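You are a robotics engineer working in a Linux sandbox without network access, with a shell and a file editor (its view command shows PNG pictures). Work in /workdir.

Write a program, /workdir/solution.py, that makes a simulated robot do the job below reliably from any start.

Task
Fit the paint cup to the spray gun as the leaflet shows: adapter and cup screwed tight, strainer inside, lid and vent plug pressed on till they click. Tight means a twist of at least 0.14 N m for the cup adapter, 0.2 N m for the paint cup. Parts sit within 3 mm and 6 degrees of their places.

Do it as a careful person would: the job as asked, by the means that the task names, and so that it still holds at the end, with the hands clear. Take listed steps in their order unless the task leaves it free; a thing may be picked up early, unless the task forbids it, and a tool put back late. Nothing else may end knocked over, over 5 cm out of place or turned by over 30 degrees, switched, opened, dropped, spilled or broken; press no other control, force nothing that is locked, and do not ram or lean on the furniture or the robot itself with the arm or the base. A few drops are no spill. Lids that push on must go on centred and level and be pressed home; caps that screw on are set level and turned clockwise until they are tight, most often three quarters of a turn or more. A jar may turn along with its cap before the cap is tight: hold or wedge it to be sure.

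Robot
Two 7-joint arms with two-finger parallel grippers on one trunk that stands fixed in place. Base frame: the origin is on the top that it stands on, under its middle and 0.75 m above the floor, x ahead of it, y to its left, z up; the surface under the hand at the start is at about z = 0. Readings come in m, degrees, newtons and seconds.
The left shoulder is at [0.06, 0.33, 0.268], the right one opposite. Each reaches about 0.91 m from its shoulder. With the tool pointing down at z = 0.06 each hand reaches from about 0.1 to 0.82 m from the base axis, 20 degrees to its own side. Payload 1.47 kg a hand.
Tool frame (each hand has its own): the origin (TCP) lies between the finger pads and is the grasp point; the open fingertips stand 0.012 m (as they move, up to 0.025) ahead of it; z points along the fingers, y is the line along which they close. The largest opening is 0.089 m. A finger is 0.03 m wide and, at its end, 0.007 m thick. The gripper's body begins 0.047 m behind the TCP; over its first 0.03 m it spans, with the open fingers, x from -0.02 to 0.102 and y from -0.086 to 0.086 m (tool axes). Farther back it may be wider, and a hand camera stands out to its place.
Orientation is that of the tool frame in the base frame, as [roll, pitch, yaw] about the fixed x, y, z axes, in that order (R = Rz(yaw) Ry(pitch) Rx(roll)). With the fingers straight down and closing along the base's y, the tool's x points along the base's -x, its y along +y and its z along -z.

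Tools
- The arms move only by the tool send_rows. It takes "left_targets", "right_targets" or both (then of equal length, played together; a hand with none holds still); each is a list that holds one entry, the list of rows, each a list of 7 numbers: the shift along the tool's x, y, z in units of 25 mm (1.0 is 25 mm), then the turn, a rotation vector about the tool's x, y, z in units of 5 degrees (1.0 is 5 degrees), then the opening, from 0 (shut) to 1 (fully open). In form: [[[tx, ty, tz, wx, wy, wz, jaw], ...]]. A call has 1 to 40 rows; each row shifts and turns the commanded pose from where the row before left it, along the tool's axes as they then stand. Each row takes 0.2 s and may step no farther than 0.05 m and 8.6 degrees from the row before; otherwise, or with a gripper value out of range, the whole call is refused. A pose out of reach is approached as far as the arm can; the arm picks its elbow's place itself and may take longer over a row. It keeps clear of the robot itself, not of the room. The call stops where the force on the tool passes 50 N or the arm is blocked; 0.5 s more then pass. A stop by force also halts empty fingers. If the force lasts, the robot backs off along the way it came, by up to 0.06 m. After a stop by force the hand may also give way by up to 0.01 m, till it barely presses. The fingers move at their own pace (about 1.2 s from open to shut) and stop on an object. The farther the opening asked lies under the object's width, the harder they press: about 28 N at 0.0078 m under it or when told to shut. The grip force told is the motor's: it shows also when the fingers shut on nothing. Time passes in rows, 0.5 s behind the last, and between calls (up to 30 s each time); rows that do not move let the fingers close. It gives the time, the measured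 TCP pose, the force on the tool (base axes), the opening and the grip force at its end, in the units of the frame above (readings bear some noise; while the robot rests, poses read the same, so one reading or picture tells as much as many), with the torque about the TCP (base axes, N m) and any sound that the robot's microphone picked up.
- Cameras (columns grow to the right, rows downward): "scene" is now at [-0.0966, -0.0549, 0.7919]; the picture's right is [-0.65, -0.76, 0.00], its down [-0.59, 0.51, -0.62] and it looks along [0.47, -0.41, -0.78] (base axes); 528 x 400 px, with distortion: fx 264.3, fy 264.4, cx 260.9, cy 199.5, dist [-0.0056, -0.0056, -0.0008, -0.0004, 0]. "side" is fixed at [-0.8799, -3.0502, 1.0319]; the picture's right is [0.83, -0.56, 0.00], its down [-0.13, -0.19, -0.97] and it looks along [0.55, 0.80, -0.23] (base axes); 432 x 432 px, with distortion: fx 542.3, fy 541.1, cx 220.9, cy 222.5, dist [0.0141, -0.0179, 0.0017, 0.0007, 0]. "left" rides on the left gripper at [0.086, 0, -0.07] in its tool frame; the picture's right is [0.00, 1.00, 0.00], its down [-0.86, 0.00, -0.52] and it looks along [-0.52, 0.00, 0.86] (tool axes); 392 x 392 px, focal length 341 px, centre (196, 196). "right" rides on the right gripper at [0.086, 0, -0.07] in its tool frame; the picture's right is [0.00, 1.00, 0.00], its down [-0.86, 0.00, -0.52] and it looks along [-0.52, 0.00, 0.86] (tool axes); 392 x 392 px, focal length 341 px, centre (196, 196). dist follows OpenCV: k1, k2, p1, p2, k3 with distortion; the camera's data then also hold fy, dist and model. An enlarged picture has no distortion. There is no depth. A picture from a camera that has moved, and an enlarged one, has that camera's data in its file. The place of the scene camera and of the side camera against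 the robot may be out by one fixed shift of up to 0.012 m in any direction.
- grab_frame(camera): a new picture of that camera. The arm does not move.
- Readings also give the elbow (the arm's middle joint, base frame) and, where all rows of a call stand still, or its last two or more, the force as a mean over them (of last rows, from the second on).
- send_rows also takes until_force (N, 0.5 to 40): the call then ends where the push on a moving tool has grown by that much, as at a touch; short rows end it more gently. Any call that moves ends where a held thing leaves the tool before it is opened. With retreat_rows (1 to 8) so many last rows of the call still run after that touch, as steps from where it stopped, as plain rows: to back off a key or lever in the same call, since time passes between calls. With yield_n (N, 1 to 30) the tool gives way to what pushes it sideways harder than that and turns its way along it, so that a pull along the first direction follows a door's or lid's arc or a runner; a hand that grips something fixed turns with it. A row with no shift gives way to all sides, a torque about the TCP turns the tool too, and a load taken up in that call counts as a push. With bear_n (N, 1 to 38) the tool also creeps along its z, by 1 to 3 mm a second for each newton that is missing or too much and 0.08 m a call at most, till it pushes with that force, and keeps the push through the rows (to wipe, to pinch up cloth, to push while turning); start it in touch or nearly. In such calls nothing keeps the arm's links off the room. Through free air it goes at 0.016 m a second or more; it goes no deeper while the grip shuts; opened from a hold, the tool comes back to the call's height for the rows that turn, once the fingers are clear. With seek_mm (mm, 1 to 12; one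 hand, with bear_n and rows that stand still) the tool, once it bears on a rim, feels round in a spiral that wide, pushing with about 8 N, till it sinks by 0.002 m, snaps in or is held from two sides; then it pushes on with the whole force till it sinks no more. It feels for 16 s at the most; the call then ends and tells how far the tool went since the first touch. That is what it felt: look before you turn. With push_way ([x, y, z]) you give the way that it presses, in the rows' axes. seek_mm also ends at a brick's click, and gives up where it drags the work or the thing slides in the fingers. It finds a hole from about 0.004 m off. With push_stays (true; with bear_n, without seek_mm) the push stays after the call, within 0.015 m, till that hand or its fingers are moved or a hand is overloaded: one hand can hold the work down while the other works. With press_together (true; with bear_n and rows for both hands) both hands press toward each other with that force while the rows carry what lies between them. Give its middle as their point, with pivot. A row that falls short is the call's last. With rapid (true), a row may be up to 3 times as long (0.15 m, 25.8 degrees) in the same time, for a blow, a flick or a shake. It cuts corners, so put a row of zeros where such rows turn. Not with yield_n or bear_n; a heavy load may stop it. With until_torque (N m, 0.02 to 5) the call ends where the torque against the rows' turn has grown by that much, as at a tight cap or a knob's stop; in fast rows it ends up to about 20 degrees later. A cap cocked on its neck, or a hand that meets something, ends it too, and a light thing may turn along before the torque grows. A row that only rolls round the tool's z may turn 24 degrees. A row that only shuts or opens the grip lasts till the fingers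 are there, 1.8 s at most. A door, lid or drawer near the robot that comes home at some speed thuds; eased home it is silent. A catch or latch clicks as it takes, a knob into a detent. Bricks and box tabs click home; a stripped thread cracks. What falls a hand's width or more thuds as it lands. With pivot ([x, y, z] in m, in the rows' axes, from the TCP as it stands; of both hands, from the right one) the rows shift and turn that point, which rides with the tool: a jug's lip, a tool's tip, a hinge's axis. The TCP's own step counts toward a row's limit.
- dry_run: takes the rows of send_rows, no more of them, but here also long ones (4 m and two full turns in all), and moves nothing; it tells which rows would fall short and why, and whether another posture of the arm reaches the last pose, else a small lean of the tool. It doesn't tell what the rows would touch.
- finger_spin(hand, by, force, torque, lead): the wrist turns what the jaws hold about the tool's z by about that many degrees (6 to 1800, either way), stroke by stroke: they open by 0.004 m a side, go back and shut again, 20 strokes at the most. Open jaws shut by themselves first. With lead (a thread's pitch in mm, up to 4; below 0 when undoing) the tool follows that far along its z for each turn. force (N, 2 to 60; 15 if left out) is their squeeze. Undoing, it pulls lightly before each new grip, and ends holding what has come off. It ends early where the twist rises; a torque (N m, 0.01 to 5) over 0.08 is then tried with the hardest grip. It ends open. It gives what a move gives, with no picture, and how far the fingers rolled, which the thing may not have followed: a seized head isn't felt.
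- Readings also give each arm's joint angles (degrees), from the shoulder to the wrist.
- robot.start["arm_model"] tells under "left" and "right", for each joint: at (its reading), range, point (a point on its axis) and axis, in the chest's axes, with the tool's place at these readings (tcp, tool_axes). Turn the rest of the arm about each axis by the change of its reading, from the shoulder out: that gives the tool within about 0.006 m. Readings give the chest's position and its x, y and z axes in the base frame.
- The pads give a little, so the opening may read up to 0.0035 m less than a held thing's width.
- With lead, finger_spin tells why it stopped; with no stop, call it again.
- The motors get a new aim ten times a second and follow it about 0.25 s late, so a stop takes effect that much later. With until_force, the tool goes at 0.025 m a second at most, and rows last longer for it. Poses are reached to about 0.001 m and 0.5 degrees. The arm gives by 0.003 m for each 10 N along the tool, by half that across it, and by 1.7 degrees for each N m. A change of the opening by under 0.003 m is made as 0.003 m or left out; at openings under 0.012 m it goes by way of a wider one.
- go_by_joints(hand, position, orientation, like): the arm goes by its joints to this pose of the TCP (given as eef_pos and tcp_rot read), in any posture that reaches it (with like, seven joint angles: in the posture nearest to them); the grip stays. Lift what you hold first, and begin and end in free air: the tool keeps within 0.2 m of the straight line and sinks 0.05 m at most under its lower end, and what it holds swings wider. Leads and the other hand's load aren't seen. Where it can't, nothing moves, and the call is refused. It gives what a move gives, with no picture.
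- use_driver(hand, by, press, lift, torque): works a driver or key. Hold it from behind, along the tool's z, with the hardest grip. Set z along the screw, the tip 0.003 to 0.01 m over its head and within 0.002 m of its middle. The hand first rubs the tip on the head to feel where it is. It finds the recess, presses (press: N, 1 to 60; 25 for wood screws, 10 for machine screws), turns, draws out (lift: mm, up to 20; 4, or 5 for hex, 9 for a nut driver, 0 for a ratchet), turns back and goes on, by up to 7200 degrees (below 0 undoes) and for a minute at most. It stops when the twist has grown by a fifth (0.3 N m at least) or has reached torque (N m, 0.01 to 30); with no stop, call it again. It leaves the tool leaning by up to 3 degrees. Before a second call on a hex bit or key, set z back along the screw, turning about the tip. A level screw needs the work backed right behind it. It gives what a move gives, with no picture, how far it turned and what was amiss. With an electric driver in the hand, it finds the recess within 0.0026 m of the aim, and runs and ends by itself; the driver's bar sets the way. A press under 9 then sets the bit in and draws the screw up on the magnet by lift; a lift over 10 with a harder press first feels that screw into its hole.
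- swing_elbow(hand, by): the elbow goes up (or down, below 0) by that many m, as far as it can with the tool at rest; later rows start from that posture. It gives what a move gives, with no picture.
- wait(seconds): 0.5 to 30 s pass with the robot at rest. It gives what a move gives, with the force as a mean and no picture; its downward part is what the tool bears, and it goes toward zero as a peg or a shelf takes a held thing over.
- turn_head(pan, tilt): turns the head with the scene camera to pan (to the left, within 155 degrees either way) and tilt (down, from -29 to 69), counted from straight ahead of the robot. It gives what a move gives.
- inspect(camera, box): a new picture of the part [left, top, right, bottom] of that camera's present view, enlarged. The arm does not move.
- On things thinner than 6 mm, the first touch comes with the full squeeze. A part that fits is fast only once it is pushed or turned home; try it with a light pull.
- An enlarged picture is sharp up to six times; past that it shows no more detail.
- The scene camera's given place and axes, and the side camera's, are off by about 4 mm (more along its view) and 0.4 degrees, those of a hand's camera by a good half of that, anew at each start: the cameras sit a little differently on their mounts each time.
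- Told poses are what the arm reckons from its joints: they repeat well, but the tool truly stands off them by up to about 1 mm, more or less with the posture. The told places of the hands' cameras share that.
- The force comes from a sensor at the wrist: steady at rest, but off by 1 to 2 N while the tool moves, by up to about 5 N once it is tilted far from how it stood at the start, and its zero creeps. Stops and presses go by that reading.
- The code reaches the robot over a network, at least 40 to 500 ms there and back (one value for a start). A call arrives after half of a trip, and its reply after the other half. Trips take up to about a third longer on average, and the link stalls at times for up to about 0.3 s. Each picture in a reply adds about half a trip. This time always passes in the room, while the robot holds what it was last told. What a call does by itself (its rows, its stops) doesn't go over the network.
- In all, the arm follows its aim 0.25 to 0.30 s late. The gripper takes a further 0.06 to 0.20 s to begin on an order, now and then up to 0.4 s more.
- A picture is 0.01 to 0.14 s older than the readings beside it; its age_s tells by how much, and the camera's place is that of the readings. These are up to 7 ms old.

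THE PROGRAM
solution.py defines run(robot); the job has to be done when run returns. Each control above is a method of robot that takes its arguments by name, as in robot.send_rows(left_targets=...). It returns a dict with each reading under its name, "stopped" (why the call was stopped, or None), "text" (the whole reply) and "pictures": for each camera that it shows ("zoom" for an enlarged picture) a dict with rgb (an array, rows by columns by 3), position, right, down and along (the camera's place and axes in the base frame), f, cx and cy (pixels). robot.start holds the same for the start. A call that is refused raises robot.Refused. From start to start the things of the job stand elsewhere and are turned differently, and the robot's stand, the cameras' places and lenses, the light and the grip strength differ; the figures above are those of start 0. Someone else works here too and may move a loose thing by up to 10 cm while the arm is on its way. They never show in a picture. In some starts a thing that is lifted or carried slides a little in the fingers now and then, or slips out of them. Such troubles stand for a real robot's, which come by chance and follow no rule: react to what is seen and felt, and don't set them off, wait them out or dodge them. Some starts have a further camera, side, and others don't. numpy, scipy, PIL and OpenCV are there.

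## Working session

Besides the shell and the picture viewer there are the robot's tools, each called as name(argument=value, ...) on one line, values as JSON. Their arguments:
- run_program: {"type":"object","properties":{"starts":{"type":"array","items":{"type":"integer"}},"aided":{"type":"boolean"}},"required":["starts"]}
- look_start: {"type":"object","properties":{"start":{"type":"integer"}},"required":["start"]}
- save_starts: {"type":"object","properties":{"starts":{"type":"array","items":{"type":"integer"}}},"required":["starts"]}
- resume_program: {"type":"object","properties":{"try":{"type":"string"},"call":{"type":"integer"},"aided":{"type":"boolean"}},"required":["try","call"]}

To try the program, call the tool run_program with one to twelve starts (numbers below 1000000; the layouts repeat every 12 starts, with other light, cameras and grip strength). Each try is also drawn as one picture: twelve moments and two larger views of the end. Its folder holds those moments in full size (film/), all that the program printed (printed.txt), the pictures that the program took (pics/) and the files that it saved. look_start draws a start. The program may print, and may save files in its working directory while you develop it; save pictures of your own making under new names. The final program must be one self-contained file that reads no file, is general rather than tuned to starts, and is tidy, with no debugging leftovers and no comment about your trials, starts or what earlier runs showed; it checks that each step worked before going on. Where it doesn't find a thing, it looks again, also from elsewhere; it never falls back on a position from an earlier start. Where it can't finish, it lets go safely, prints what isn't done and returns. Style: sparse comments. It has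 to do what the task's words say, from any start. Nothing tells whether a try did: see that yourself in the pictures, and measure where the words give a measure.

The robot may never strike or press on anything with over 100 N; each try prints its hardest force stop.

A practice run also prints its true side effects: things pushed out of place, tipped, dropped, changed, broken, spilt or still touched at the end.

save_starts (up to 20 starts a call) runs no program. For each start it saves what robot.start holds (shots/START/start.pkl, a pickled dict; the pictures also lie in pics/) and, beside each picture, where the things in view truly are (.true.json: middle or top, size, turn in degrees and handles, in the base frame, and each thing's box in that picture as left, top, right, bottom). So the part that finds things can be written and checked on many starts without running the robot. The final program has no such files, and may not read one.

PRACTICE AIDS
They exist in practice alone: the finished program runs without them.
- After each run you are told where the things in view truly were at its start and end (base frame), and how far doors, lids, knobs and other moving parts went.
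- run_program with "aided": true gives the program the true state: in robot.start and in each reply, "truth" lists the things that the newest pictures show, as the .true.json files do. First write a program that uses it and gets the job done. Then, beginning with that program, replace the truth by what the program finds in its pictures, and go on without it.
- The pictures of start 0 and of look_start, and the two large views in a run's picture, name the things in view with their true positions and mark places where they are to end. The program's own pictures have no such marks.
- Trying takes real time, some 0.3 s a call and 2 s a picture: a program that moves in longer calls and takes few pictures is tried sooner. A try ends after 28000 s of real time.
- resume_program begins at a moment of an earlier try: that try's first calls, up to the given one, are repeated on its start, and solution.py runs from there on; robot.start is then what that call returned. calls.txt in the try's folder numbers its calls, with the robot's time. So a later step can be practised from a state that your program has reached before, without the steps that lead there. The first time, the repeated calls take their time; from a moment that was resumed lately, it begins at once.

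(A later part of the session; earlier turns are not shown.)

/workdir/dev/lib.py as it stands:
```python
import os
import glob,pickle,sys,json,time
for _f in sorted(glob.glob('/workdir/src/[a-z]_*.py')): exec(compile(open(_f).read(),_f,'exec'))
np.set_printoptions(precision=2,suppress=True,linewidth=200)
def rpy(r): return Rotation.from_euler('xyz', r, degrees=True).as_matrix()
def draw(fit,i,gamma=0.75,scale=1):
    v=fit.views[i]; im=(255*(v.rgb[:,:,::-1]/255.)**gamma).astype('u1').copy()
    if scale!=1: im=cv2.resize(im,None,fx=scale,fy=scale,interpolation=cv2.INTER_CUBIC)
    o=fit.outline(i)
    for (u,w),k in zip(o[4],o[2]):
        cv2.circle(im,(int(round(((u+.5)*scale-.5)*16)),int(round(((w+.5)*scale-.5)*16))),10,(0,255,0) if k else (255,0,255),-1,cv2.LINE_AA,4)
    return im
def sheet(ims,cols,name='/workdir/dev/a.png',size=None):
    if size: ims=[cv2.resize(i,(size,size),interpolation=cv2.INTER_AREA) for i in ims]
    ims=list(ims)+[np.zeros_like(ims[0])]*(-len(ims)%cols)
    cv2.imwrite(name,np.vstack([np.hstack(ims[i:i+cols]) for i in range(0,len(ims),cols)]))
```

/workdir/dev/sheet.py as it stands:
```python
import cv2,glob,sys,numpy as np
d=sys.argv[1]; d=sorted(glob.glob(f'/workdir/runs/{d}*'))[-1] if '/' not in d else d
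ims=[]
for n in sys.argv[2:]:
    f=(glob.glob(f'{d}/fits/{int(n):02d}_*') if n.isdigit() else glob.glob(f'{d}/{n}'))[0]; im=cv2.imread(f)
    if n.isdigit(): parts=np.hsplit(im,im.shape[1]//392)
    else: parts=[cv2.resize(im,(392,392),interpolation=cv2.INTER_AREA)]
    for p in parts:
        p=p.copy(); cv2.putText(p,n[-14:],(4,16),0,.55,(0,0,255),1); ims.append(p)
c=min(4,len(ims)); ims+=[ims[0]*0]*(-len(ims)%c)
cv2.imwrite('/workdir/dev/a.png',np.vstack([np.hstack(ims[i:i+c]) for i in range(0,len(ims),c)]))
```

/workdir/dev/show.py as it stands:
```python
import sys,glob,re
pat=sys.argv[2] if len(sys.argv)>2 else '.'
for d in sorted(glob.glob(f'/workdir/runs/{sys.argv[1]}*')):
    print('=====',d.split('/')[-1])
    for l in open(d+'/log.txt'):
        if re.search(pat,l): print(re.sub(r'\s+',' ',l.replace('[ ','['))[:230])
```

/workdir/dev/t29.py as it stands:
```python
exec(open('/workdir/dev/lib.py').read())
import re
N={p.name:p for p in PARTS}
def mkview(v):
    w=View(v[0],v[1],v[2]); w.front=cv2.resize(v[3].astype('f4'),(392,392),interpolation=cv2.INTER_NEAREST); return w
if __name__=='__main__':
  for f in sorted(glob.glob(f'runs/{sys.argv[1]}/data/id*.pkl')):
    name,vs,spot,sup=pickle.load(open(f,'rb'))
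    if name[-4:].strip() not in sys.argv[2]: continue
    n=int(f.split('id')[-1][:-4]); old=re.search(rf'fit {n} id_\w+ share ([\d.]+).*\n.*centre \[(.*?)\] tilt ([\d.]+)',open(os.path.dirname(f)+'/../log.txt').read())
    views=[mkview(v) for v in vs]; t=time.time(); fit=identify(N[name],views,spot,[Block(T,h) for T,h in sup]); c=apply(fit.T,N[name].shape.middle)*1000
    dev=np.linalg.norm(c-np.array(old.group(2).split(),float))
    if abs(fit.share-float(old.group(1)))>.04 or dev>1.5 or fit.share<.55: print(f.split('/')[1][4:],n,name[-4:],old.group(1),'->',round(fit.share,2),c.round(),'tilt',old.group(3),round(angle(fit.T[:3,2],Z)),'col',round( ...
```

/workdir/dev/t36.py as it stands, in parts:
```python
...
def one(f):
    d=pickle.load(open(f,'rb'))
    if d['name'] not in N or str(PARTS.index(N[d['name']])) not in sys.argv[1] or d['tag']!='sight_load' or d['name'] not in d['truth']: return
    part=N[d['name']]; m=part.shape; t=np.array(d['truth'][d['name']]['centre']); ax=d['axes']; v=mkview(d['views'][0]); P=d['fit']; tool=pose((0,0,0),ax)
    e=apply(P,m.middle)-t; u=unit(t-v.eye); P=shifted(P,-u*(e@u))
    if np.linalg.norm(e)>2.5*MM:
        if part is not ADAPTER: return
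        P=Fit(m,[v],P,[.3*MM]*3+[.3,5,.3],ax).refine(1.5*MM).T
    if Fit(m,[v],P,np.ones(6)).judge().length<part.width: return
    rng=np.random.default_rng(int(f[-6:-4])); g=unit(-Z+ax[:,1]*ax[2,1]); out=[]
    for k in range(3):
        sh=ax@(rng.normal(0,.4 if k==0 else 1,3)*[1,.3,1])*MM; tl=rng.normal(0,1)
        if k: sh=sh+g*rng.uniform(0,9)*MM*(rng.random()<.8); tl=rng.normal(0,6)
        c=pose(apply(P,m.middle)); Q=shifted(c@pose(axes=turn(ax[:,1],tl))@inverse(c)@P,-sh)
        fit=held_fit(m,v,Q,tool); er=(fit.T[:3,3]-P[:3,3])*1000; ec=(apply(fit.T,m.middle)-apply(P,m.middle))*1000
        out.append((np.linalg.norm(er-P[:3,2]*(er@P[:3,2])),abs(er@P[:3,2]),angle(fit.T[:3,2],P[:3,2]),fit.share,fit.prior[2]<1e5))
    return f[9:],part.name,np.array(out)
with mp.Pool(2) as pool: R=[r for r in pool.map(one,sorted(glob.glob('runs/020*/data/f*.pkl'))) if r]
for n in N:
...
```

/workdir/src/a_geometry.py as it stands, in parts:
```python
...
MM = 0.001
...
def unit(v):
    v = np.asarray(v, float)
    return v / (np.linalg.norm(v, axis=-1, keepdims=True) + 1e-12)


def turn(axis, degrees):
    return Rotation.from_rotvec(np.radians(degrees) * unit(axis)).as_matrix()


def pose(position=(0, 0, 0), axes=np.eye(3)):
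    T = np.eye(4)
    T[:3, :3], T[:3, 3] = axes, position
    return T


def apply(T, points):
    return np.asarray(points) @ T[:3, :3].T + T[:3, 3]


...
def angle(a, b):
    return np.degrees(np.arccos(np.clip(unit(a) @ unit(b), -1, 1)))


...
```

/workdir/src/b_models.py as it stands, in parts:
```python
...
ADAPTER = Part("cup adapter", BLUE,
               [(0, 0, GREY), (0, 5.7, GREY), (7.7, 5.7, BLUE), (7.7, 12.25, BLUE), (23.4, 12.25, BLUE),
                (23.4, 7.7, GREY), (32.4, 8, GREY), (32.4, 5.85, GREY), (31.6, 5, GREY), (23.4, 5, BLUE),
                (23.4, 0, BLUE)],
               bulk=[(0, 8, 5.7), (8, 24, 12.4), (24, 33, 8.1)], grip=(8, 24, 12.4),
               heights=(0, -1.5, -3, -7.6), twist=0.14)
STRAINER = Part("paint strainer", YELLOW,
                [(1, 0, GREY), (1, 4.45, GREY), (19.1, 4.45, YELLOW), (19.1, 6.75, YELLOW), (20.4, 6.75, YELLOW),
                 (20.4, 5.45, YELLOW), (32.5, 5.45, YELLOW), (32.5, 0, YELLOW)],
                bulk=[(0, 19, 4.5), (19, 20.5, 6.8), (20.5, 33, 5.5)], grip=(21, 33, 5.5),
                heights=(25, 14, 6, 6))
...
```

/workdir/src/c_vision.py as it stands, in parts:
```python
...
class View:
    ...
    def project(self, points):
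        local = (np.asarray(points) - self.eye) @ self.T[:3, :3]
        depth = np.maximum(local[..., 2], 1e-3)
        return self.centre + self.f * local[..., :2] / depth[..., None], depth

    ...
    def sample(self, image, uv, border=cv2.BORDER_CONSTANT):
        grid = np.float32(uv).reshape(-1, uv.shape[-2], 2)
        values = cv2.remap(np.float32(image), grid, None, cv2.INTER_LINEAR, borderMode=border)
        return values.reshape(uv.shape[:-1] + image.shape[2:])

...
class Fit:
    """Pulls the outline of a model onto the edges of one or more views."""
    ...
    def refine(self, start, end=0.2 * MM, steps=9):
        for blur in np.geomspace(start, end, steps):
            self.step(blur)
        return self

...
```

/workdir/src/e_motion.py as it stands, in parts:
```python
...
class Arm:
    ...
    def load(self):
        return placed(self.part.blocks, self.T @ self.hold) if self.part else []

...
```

```bash
cd /workdir && python dev/sheet.py 022_start15 15 16 17 27 && cp dev/a.png dev/b.png && python dev/sheet.py 022_start18 15 16 19 21 && python - <<'EOF'
import cv2,numpy as np
a,b=cv2.imread('/workdir/dev/a.png'),cv2.imread('/workdir/dev/b.png'); cv2.imwrite('/workdir/dev/a.png',np.vstack([b,a]))
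EOF
python dev/show.py 022_start18 '^\[1[3-7][0-9]' | cut -c1-170 | grep -v touch
```

```text
===== 022_start18
[132 271s] fit 14 pick share 0.79 [0.79] [249.53 -163.26 7.25] z[0. -0. 1.] moved [0.34 0.14 0.24] [0.26 0.22 -0. ] 
[132 271s] err [0.6 -0.34 -1. ] tilt 0.3 0 
[140 279s] fit 15 held_slid share 0.60 [0.6] [250.95 -165.29 68.03] z[-0.07 0.07 1. ] moved [-0.2 -0.23 -0.2 ] [-0.04 -6.06 -0. ] 
[140 279s] err [-0.18 -1.06 0.7 ] tilt 5.7 1 0.5s 
[140 279s] == done pick paint strainer 
[145 287s] fit 16 held share 0.68 [0.68] [338.84 -300.17 252.29] z[0.01 -0.01 1. ] moved [0.21 0.13 0.02] [0. -0.88 -0. ] 
[145 287s] err [-0.91 -0.27 0.04] tilt 0.9 6 0.5s 
[145 287s] vantage [-0. 0. 15.] 
[148 290s] fit 17 sight_stack share 0.65 [0.65] [339.37 -299.81 176.21] z[0. -0. 1.] moved [0.1 -0.22 0.21] [0.03 0.04 0. ] 
[149 291s] fit 18 held share 0.70 [0.7] [339.2 -299.81 236.38] z[0.02 -0.01 1. ] moved [0.02 0.05 0. ] [0.01 -0.14 -0.01] 
[149 291s] err [-0.52 0.07 0.13] tilt 1.0 6 0.5s 
[155 297s] fit 19 held_slid share 0.79 [0.79] [341.02 -301.46 203.21] z[-0.13 0.08 0.99] moved [-1.01 -0.15 3.2 ] [0.04 8.77 -0.01] 
[155 297s] err [-2.14 0.83 -3.23] tilt 8.6 7 0.5s 
[160 302s] fit 20 held share 0.75 [0.75] [339.86 -299.15 207.57] z[-0. 0. 1.] moved [-0.05 -0.04 -0.03] [0.05 -0.08 -0.05] 
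[160 302s] err [-2.14 0.86 -2.68] tilt 0.0 2 0.5s 
[171 314s] fit 21 held share 0.75 [0.75] [338.59 -299.57 206.15] z[0.01 -0.01 1. ] moved [0.09 -0. -0.05] [0.05 -0.69 -0.04] 
[171 314s] err [-2.25 1.31 -3.1 ] tilt 0.7 2 0.5s 
[177 327s] send_rows stopped: stopped in row 3 (right hand): it sank and bears again, or is held from two sides; the commanded pose is now t 
```

View /workdir/dev/a.png

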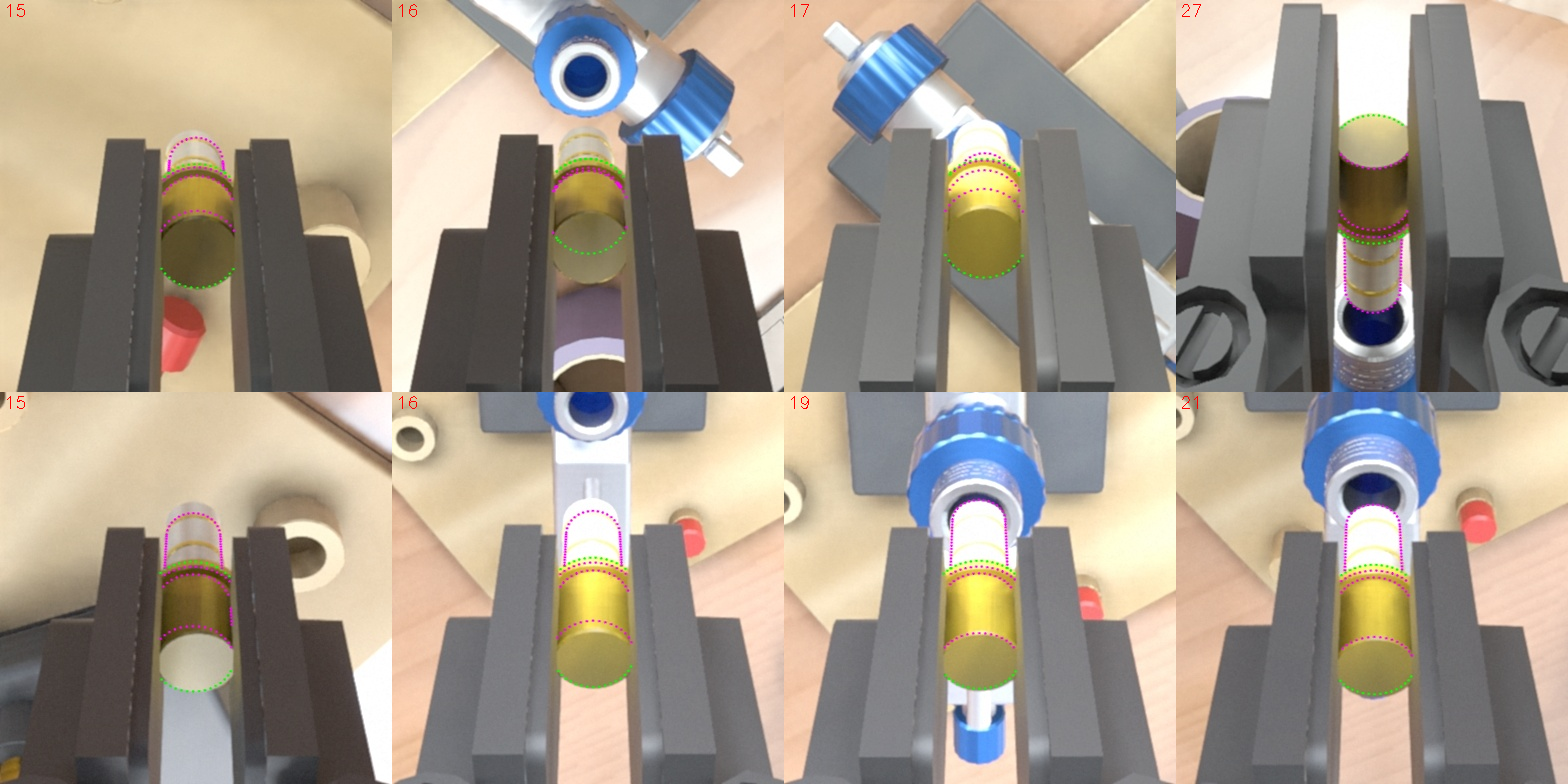

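```bash
cd /workdir && python - <<'EOF'
s=open('dev/t36.py').read()
s=s.replace("""    if np.linalg.norm(e)>2.5*MM:
        if part is not ADAPTER: return
""","""    tt=d['truth'][d['name']]['tilt']
    if part is STRAINER and (np.linalg.norm(e)>2.5*MM or abs(angle(P[:3,2],Z)-tt)>2):
        R=min((ax@turn(Y,180-l) for l in (0,15,30,45,60,75,90)),key=lambda R:abs(angle(R[:,2],Z)-tt)+.05*angle(R[:,2],P[:3,2]))
        if abs(angle(R[:,2],Z)-tt)>2: return
        P=Fit(m,[v],pose(t-R@m.middle,R),[.3*MM]*3+[.3,.3,.3],ax).refine(.6*MM).T
    elif np.linalg.norm(e)>2.5*MM or abs(angle(P[:3,2],Z)-tt)>3:
        if part is not ADAPTER: return
""").replace("runs/020*/data","runs/02[02]*/data")
open('dev/t36.py','w').write(s)
EOF
cat > dev/t40.py <<'EOF'
exec(open('/workdir/dev/t29.py').read().split("if __name__")[0])
acc=[]
for f in sorted(glob.glob('runs/02[02]*/data/f*.pkl')):
    d=pickle.load(open(f,'rb'))
    if d['name']!='paint strainer' or d['tag']!='sight_load': continue
    v=mkview(d['views'][0]); P=d['fit']; u=unit(apply(P,0.01*Z)-v.eye)
    if abs(u@P[:3,2])>.75 or np.linalg.norm(apply(P,STRAINER.shape.middle)-d['truth'][d['name']]['centre'])>2*MM: continue
    n=-unit(u-P[:3,2]*(u@P[:3,2])); z=np.arange(0,20,.25); pts=P[:3,3]+n*4.5*MM+z[:,None]*MM*P[:3,2]
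    y=v.sample(v.b-v.a,v.project(pts[None])[0])[0]; acc.append(y-np.median(y))
print(len(acc)); print(np.c_[z,np.median(acc,0)][np.median(acc,0)>.03].T)
EOF
python dev/t40.py; export OMP_NUM_THREADS=1 OPENBLAS_NUM_THREADS=1; time python dev/t36.py 1
```

```text
4
[[ 4.25  4.5   4.75  5.    5.25  5.5   5.75 11.25 11.5  11.75 12.   12.25 12.5  12.75 17.25 17.5  17.75 18.   18.25 18.5  18.75 19.   19.25 19.5  19.75]
 [ 0.08  0.33  0.75  1.06  0.82  0.4   0.12  0.04  0.19  0.59  0.89  0.81  0.55  0.1   0.09  0.33  0.52  0.55  0.53  0.46  0.36  0.4   0.44  0.71  1.13]]
paint strainer 88 share [0.55 0.77] | still: lat [0.2 1.  2.5] ax [0.3 1.4 4.4] tilt [0.2 0.8 7. ] slid0.19 | slid: lat [0.5 1.4 2.9] ax [0.7 2.2 4.7] tilt [ 0.3  2.6 15.3]
     [('19f17', [0.3, 2.9, 0.8]), ('3f18', [0.2, 2.9, 0.1]), ('15f24', [1.3, 2.7, 1.2]), ('18f15', [0.2, 2.5, 0.5])]
real	1m34.072s
user	2m47.679s
sys	0m0.302s
```

```bash
cd /workdir && wc -l src/* && cat src/a_geometry.py src/b_models.py
```

```text
   97 src/a_geometry.py
  311 src/b_models.py
  190 src/c_vision.py
  139 src/d_arm.py
  161 src/e_motion.py
  259 src/f_plan.py
  107 src/g_find.py
  246 src/h_cell.py
  378 src/i_job.py
 1888 total
"""Fits the cup adapter, strainer, paint cup, lid and vent plug to the spray gun."""
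import collections
import contextlib
import functools
import itertools

import cv2
import numpy as np
from scipy.sparse.csgraph import dijkstra
from scipy.spatial.transform import Rotation

MM = 0.001
X, Y, Z = np.eye(3)
DOWN = np.diag([-1.0, 1.0, -1.0])


class Trouble(Exception):
    """A step did not work out as planned."""


class Refusal(Trouble):
    """The robot would not make a move."""


class Slip(Trouble):
    """The held part has left the hand."""


# ---------------------------------------------------------------- geometry

def unit(v):
    v = np.asarray(v, float)
    return v / (np.linalg.norm(v, axis=-1, keepdims=True) + 1e-12)


def turn(axis, degrees):
    return Rotation.from_rotvec(np.radians(degrees) * unit(axis)).as_matrix()


def pose(position=(0, 0, 0), axes=np.eye(3)):
    T = np.eye(4)
    T[:3, :3], T[:3, 3] = axes, position
    return T


def apply(T, points):
    return np.asarray(points) @ T[:3, :3].T + T[:3, 3]


def apply_all(poses, points):
    return points @ poses[..., :3, :3].swapaxes(-1, -2) + poses[..., None, :3, 3]


def mutual(a, b):
    squares = (a * a).sum(-1)[..., None] + (b * b).sum(-1)[..., None, :] - 2 * a @ b.swapaxes(-1, -2)
    return np.sqrt(np.maximum(squares, 0))


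def inverse(T):
    return pose(-T[:3, :3].T @ T[:3, 3], T[:3, :3].T)


def shifted(T, by):
    return pose(T[:3, 3] + by, T[:3, :3])


def angle(a, b):
    return np.degrees(np.arccos(np.clip(unit(a) @ unit(b), -1, 1)))


def swing(a, b):
    """The least turn that takes direction a to direction b."""
    axis = np.cross(a, b)
    if np.linalg.norm(axis) < 1e-8:
        axis = np.cross(a, [0.6, 0.8, 0.01])
    return turn(axis, angle(a, b))


def apart(A, B):
    spin = Rotation.from_matrix(A[:3, :3].T @ B[:3, :3]).magnitude()
    return np.linalg.norm(A[:3, 3] - B[:3, 3]), np.degrees(spin)


def between(A, B, share):
    spin = Rotation.from_matrix(A[:3, :3].T @ B[:3, :3]).as_rotvec()
    return pose(A[:3, 3] + share * (B[:3, 3] - A[:3, 3]),
                A[:3, :3] @ Rotation.from_rotvec(share * spin).as_matrix())


def heading(degrees):
    return turn(Z, degrees) @ X


def ramp(value, low, high):
    return np.clip((value - low) / (high - low), 0, 1)


# ---------------------------------------------------------------- shapes (mm)

ANY, RED, YELLOW, BLUE, GREY, DARK, BOARD, SLATE, PALE = range(9)


class Lines:
    """Straight edges: (from, to, a direction away from the solid, colour)."""

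    def __init__(self, lines, middle=(0, 0, 0), spacing=1.0):
        self.middle = np.array(middle) * MM
        rows = []
        for start, end, out, key in lines:
            start, end = np.array(start, float), np.array(end, float)
            count = max(2, int(np.linalg.norm(end - start) / spacing))
            run = (end - start) / count
            rows += [((start + (k + 0.5) * run) * MM, run * MM, out, key) for k in range(count)]
        self.points, self.tangents, self.outs, self.keys = (np.array(v) for v in zip(*rows))

    def outline(self, eye):
        return facing(eye, self.points, self.tangents, self.outs, self.keys)


def loop(corners, z, key):
    """The edges round a level polygon whose corners run anticlockwise."""
    corners = np.array([(x, y, z) for x, y in corners], float)
    return [(a, b, unit(np.cross(b - a, Z)), key) for a, b in zip(corners, np.roll(corners, -1, 0))]


def rectangle(x, y):
    return [(x[0], y[0]), (x[1], y[0]), (x[1], y[1]), (x[0], y[1])]


def facing(eye, points, tangents, outs, keys):
    """Outline points with normals square to the line of sight, and their lengths as seen."""
    normals = np.cross(tangents, unit(points - eye))
    lengths = np.linalg.norm(normals, axis=1)
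    normals = unit(normals) * np.where((normals * outs).sum(1) < 0, -1, 1)[:, None]
    return points, normals, keys, lengths


def tip_of(opening):
    """How far the fingertips stand ahead of the TCP."""
    return np.sqrt(0.055 ** 2 - (opening / 2 - 0.009) ** 2) - 0.030


class Turned:
    """A solid of revolution: profile corners (z, radius, colour of the face that follows)."""

    def __init__(self, profile, spacing=0.8):
        self.z, self.r = (np.array([corner[k] for corner in profile]) * MM for k in (0, 1))
        self.colours = np.array([corner[2] for corner in profile])
        self.height, self.radius = self.z.max(), self.r.max()
        self.middle = Z * (self.z.min() + self.height) / 2
        self.spacing = spacing * MM
        rings = []
        for z, r in zip(self.z, self.r):
            if r > 0:
                count = int(2 * np.pi * r / self.spacing)
                a = np.arange(count) * 2 * np.pi / count
                out = np.stack([np.cos(a), np.sin(a), 0 * a], 1)
                rings.append(np.hstack([r * out + z * Z, np.cross(Z, out) * self.spacing]))
        self.rings = np.vstack(rings)

    def cast(self, eye, rays):
        """Distance to and colour of the first face that each ray meets."""
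        z0, z1, r0, r1 = self.z[:-1], self.z[1:], self.r[:-1], self.r[1:]
        flat = z0 == z1
        slope = (r1 - r0) / np.where(flat, 1, z1 - z0)
        dz, at_eye = rays[:, 2:], r0 + slope * (eye[2] - z0)
        a = 1 - dz ** 2 - (slope * dz) ** 2
        b = rays[:, :2] @ eye[:2, None] - at_eye * slope * dz
        with np.errstate(all="ignore"):
            root = np.sqrt(b * b - a * (eye[:2] @ eye[:2] - at_eye ** 2))
            t = np.where(flat, (z0 - eye[2]) / dz, np.stack([(-b - root) / a, (-b + root) / a]))
            r = np.hypot(eye[0] + t * rays[:, :1], eye[1] + t * rays[:, 1:2])
            within = np.where(flat, (r - r0) * (r - r1), (eye[2] + t * dz - z0) * (eye[2] + t * dz - z1)) <= 0
        t = np.where(within, t, np.inf).min(0)
        return t.min(1), np.where(np.isfinite(t.min(1)), self.colours[t.argmin(1)], -1)

    def outline(self, eye):
        pieces = [self.rings]
        away, bearing = np.hypot(eye[0], eye[1]), np.arctan2(eye[1], eye[0])
        for z0, z1, r0, r1 in zip(self.z, self.z[1:], self.r, self.r[1:]):
            at_eye = r0 + (r1 - r0) * (eye[2] - z0) / max(z1 - z0, 1e-9)
            if z1 - z0 > MM and abs(at_eye) < away:
                count = int((z1 - z0) / self.spacing) + 1
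                for a in bearing + np.arccos(at_eye / away) * np.array([-1, 1]):
                    out = np.array([np.cos(a), np.sin(a), 0])
                    start, run = r0 * out + z0 * Z, ((r1 - r0) * out + (z1 - z0) * Z) / count
                    points = start + (np.arange(count) + 0.5)[:, None] * run
                    pieces.append(np.hstack([points, np.tile(run, (count, 1))]))
        points, tangents = np.hsplit(np.vstack(pieces), 2)
        _, normals, _, lengths = facing(eye, points, tangents, points - self.middle, None)
        far = np.linalg.norm(points - eye, axis=1)
        (t_in, inner), (t_out, outer) = (self.cast(eye, unit(points + k * 0.15 * MM * normals - eye))
                                         for k in (-1, 1))
        seen = self.cast(eye, unit(points - eye))[0] > far - 0.3 * MM
        seen &= np.maximum(t_in, t_out) > far - 0.3 * MM
        vivid = [np.isin(side, (RED, YELLOW, BLUE)) & (inner != outer) for side in (inner, outer)]
        keys = np.where(vivid[0], inner, np.where(vivid[1], outer, ANY))
        normals = normals * np.where(vivid[1] & ~vivid[0], -1, 1)[:, None]
        lengths = lengths * np.where(inner == outer, 0.5, 1)
        return points[seen], normals[seen], keys[seen], lengths[seen]


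class Block:
    """A box, or with is_round a cylinder about z, grown by pad."""

    def __init__(self, T, half, is_round=False, pad=0.0):
        self.T, self.half, self.is_round, self.pad = T, np.array(half, float), is_round, pad
        self.inverse = inverse(T)

    def moved(self, T):
        return Block(T @ self.T, self.half, self.is_round, self.pad)

    def grown(self, by):
        return Block(self.T, self.half, self.is_round, self.pad + by)

    def distance(self, points):
        local = np.abs(apply(self.inverse, points))
        if self.is_round:
            local[..., 0], local[..., 1] = np.hypot(local[..., 0], local[..., 1]), 0
        x, y, z = (local[..., k] - self.half[k] for k in range(3))
        outside = np.sqrt(np.maximum(x, 0) ** 2 + np.maximum(y, 0) ** 2 + np.maximum(z, 0) ** 2)
        return outside + np.minimum(np.maximum(np.maximum(x, y), z), 0) - self.pad

    def entry(self, eye, rays, margin):
        """How far each ray runs before it enters."""
        normals = np.array([heading(a) for a in range(0, 180, 30 if self.is_round or self.pad else 90)] + [Z])
        if self.pad:
            normals = np.vstack([normals, unit(normals[:6:2] + Z), unit(normals[:6:2] - Z)])
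        half = self.half[[0] * 6 + [2]] if self.is_round else np.abs(normals) @ self.half
        half = half + self.pad + margin
        start, run = normals @ apply(self.inverse, eye), rays @ (self.T[:3, :3] @ normals.T) + 1e-12
        middle, reach = -start / run, half / np.abs(run)
        near, far = (middle - reach).max(-1), (middle + reach).min(-1)
        return np.where((near < far) & (near > 0), near, np.inf)


def box(x, y, z):
    spans = np.array([x, y, z]) * MM
    return Block(pose(spans.mean(1)), np.ptp(spans, axis=1) / 2)


def post(radius, z, x=0.0, y=0.0):
    return Block(pose(np.array([x, y, np.mean(z)]) * MM), np.array([radius, radius, np.ptp(z) / 2]) * MM, True)


def rod(start, end, radius):
    start, end = np.array(start), np.array(end)
    return Block(pose((start + end) / 2, swing(Z, end - start)), Z * np.linalg.norm(end - start) / 2, pad=radius)


def placed(blocks, T):
    return [block.moved(T) for block in blocks]


def room(blocks, points, radii=0.0):
    """The least gap between the blocks and each set of balls, (..., n, 3) with radii (n); at most 5 cm."""
    least = np.full(points.shape[:-1], 0.05) + radii
    flat = points.reshape(-1, 3)
    if len(flat):
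        low, high = flat.min(0), flat.max(0)
        middle, extent = (low + high) / 2, np.linalg.norm(high - low) / 2 + np.max(radii) + 0.05
        for block in blocks:
            if block.distance(middle) < extent:
                least = np.minimum(least, block.distance(points))
    return (least - radii).min(-1)


class Part:
    """A part, with z up as mounted from its lowest point.

    The heights of that point over the inlet are: where it meets the part below, where it is safely
    in, where it rests loose, and its seat.
    """

    def __init__(self, name, colour, profile, bulk, grip, heights, twist=0.0, click=False):
        self.name, self.colour, self.twist, self.click = name, colour, twist, click
        self.profile, self.paint = profile, colour if colour in (RED, YELLOW, BLUE) else GREY
        self.shape = Turned(profile, 0.8 if max(r for _, r, _ in profile) < 20 else 1.6)
        self.blocks = [post(r, (z0, z1)) for z0, z1, r in bulk]
        self.grip, self.width = np.array(grip[:2]) * MM, 2 * grip[2] * MM
        self.entry, self.inside, self.rest, self.seat = np.array(heights) * MM
        around = np.array([heading(a) for a in range(0, 360, 20)])
        self.skin = np.vstack([(around * r + Z * z) * MM for z0, z1, r in bulk
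                               for z in np.linspace(z0, z1, 2 + int((z1 - z0) / 15))])


ADAPTER = Part("cup adapter", BLUE,
               [(0, 0, GREY), (0, 5.7, GREY), (7.7, 5.7, BLUE), (7.7, 12.25, BLUE), (23.4, 12.25, BLUE),
                (23.4, 7.7, GREY), (32.4, 8, GREY), (32.4, 5.85, GREY), (31.6, 5, GREY), (23.4, 5, BLUE),
                (23.4, 0, BLUE)],
               bulk=[(0, 8, 5.7), (8, 24, 12.4), (24, 33, 8.1)], grip=(8, 24, 12.4),
               heights=(0, -1.5, -3, -7.6), twist=0.14)
STRAINER = Part("paint strainer", YELLOW,
                [(1, 0, GREY), (1, 4.45, GREY), (19.1, 4.45, YELLOW), (19.1, 6.75, YELLOW), (20.4, 6.75, YELLOW),
                 (20.4, 5.45, YELLOW), (32.5, 5.45, YELLOW), (32.5, 0, YELLOW)],
                bulk=[(0, 19, 4.5), (19, 20.5, 6.8), (20.5, 33, 5.5)], grip=(21, 33, 5.5),
                heights=(25, 14, 6, 6))
CUP = Part("paint cup", PALE,
           [(0, 0, GREY), (0, 11, GREY), (12, 11, GREY), (27.8, 28.1, GREY), (83.9, 28.1, GREY), (83.9, 26, GREY),
            (28, 26, GREY), (14, 8, GREY), (14, 0, GREY)],
           bulk=[(0, 14, 12), (14, 21, 20), (21, 84, 28)], grip=(30, 84, 28),
           heights=(39, 25, 21, 16), twist=0.2)
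LID = Part("cup lid", SLATE,
           [(0, 0, DARK), (0, 30.1, DARK), (11.4, 30.1, DARK), (11.4, 7.55, DARK), (15, 7.55, DARK), (15, 4.3, DARK),
            (13.9, 3.2, DARK), (9, 3.2, DARK), (9, 0, DARK)],
           bulk=[(0, 11.5, 30.3), (11.5, 15, 7.6)], grip=(0, 11.5, 30.3),
           heights=(100, 95, 92, 91), click=True)
PLUG = Part("vent plug", RED,
            [(0.2, 0, RED), (0.2, 2, RED), (1.2, 2.95, RED), (7.2, 2.95, RED), (7.2, 7.37, RED), (17.7, 7.37, RED),
             (19, 6.3, RED), (19, 0, RED)],
            bulk=[(0, 7, 3), (7, 19, 7.5)], grip=(7, 19, 7.5),
            heights=(106, 103.5, 100, 99), click=True)
PARTS = [ADAPTER, STRAINER, CUP, LID, PLUG]

# The gun's frame has its origin in the inlet's mouth and the nozzle towards -x.
INLET_HEIGHT = 168 * MM
INLET = Turned([(-12.5, 9.5, GREY), (0, 9.5, GREY), (0, 7.15, GREY), (-1, 6.15, GREY), (-12.8, 6.15, GREY),
                (-12.8, 0, GREY)], 0.6)
GUN_BLOCKS = [box((-48, 88), (-50, 50), (-168, -156)), box((38, 81), (-12, 12), (-156, -40)),
              box((8, 40), (-6, 6), (-99, -40)), box((-29, 67), (-12.5, 12.5), (-41, -13)),
              box((20, 88), (-12, 12), (-41, -3)), box((31, 60), (-3, 3), (-3, 12)), post(9.5, (-13, 0)),
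              box((-48, -28), (-17, 17), (-44, -10)), box((-58, -48), (-5, 5), (-40, -14))]

GUN_LINES = Lines(loop(rectangle((-47.5, 87.5), (-50, 50)), -156, GREY), (20, 0, -156), 3)

BOARD_TOP = 8 * MM
HOLDERS = [(-128.5, 45.8, 11, 6, 10), (-128.4, -39.1, 9.5, 4.7, 21), (-50.5, -65.1, 8.3, 3.3, 9),
           (123.2, 56.8, 16.5, 11.5, 10)]
BOARD_BLOCKS = [box((-155, 155), (-90, 90), (-30, 0))] + [post(r, (-1, h), x, y) for x, y, r, _, h in HOLDERS]

BOARD_LINES = Lines(loop(rectangle((-155, 155), (-90, 90)), 0, BOARD) + [
    line for x, y, _, bore, height in HOLDERS
    for line in loop([(x, y) + bore * heading(a)[:2] for a in range(0, 360, 30)], height, DARK)], spacing=3)

TABLE = box((-3000, 3000), (-3000, 3000), (-500, 0))
MAST = [post(54, (0, 55)), post(40, (50, 90)), box((-110, 73), (-27, 27), (83, 108)),
        rod([-0.01, 0, 0.11], [-0.15, 0, 0.72], 0.022), box((-190, -60), (-90, 90), (700, 830))]


CAMERA = pose([0.086, 0, -0.07], turn(Y, -31.15) @ turn(Z, 90))
WIDEST = 0.0887
# Sections of the gripper's body: distance behind the TCP, half thickness, half width, squareness.
HOUSING = np.array([(47, 20, 50, 6), (62, 23, 53, 5), (85, 27, 53, 3.5), (120, 33, 49, 2.5), (150, 38, 44, 2.2),
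                    (170, 39, 39, 2)])


def hand_blocks(opening):
    """The hand in tool axes: the fingers, and what lies behind them."""
    half, tip = opening / 2 / MM, tip_of(opening) / MM
    knuckle = 54 + 34 * (opening / 0.089) ** 0.8
    fingers = []
    for side in (-1, 1):
        fingers += [box((-16, 16), (side * half, side * (half + 7)), (tip - 39, tip)),
                    box((-9, 9), (side * (half + 7), side * (half + 13.5)), (tip - 39, tip - 8)),
                    box((-15, 15), (side * (half + 1), side * (half + 17)), (-50, tip - 38))]
    return fingers, [box((-9, 9), (-knuckle, knuckle), (-85, tip - 54)),
                     box((-28, 28), (-53, 53), (-95, -47)), box((-37, 37), (-52, 52), (-160, -95)),
                     box((-59, -30), (-19, 19), (-121, -79)), box((30, 80), (-6, 6), (-127, -85)),
                     box((72, 113), (-17, 17), (-100, -64))]


def finger_lines(opening):
    """The fingers' edges that the hand's own camera sees, in tool axes."""
    half, tip = opening / 2 / MM + 0.05, tip_of(opening) / MM
    lines = []
    for s in (-1, 1):
        back = s * (half + 6.77)
        lines += [((-11, s * half, tip - 1.44), (11, s * half, tip - 1.44), -s * Y, DARK),
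                  ((-13.97, s * half, tip - 33), (-13.97, s * half, tip - 5), -s * Y, DARK),
                  ((16.53, back, tip - 12), (16.53, back, tip - 4), s * Y, DARK),
                  ((15.53, s * (half + 2.6), tip - 1.51), (15.53, s * (half + 5.3), tip - 1.51), Z, DARK)]
    return Lines(lines, CAMERA[:3, 3] / MM, 0.7)


def surface(blocks, spacing):
    """Points all over the faces of boxes."""
    points = []
    for block in blocks:
        grid = np.array(list(itertools.product(*(np.linspace(-h, h, 2 + int(2 * h / spacing)) for h in block.half))))
        points.append(apply(block.T, grid[(np.abs(grid) > block.half - 1e-9).any(1)]))
    return np.vstack(points)


def housing(opening, spacing):
    """Points all over the gripper's body and knuckles."""
    back = np.linspace(47, 170, 2 + int(123 * MM / spacing))[:, None]
    a, b, n = (np.interp(back, HOUSING[:, 0], HOUSING[:, k]) for k in (1, 2, 3))
    around = np.linspace(0, 2 * np.pi, 4 * int(0.1 / spacing), endpoint=False)
    x, y = np.cos(around), np.sin(around)
    size = (np.abs(x) ** n + np.abs(y) ** n) ** (-1 / n)
    rings = np.dstack([a * size * x, b * size * y, -back + 0 * x])
    half, tip, share = opening / 2 / MM, tip_of(opening) / MM, opening / WIDEST
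    bends = [(half + 13, tip - 40), (half + 32, tip - 55), (53 + 35 * share ** 0.8, -36 - 30 * share ** 1.25),
             (53, -52 - 36 * share ** 0.6)]
    knuckles = [(x, side * y, z) for start, end in zip(bends, bends[1:]) for x in (-8, 8) for side in (-1, 1)
                for y, z in np.linspace(start, end, 2 + int(0.04 / spacing))]
    return np.vstack([*rings, rings[0] * [0.4, 0.4, 1], knuckles]) * MM


def hand_balls(opening, fine, load=np.zeros((0, 3))):
    """The hand and its load as points in tool axes, with the gap that each should keep."""
    fingers, body = hand_blocks(opening)
    fingers, spacing = surface(fingers, 0.0055 if fine else 0.022), 0.011 if fine else 0.025
    body = np.vstack([housing(opening, spacing), surface(body[3:], spacing)])
    gaps = np.array([0.7, 3.5, 2] if fine else [6, 11, 8]) * MM
    return np.vstack([fingers, body, load]), np.repeat(gaps, [len(fingers), len(body), len(load)])
```

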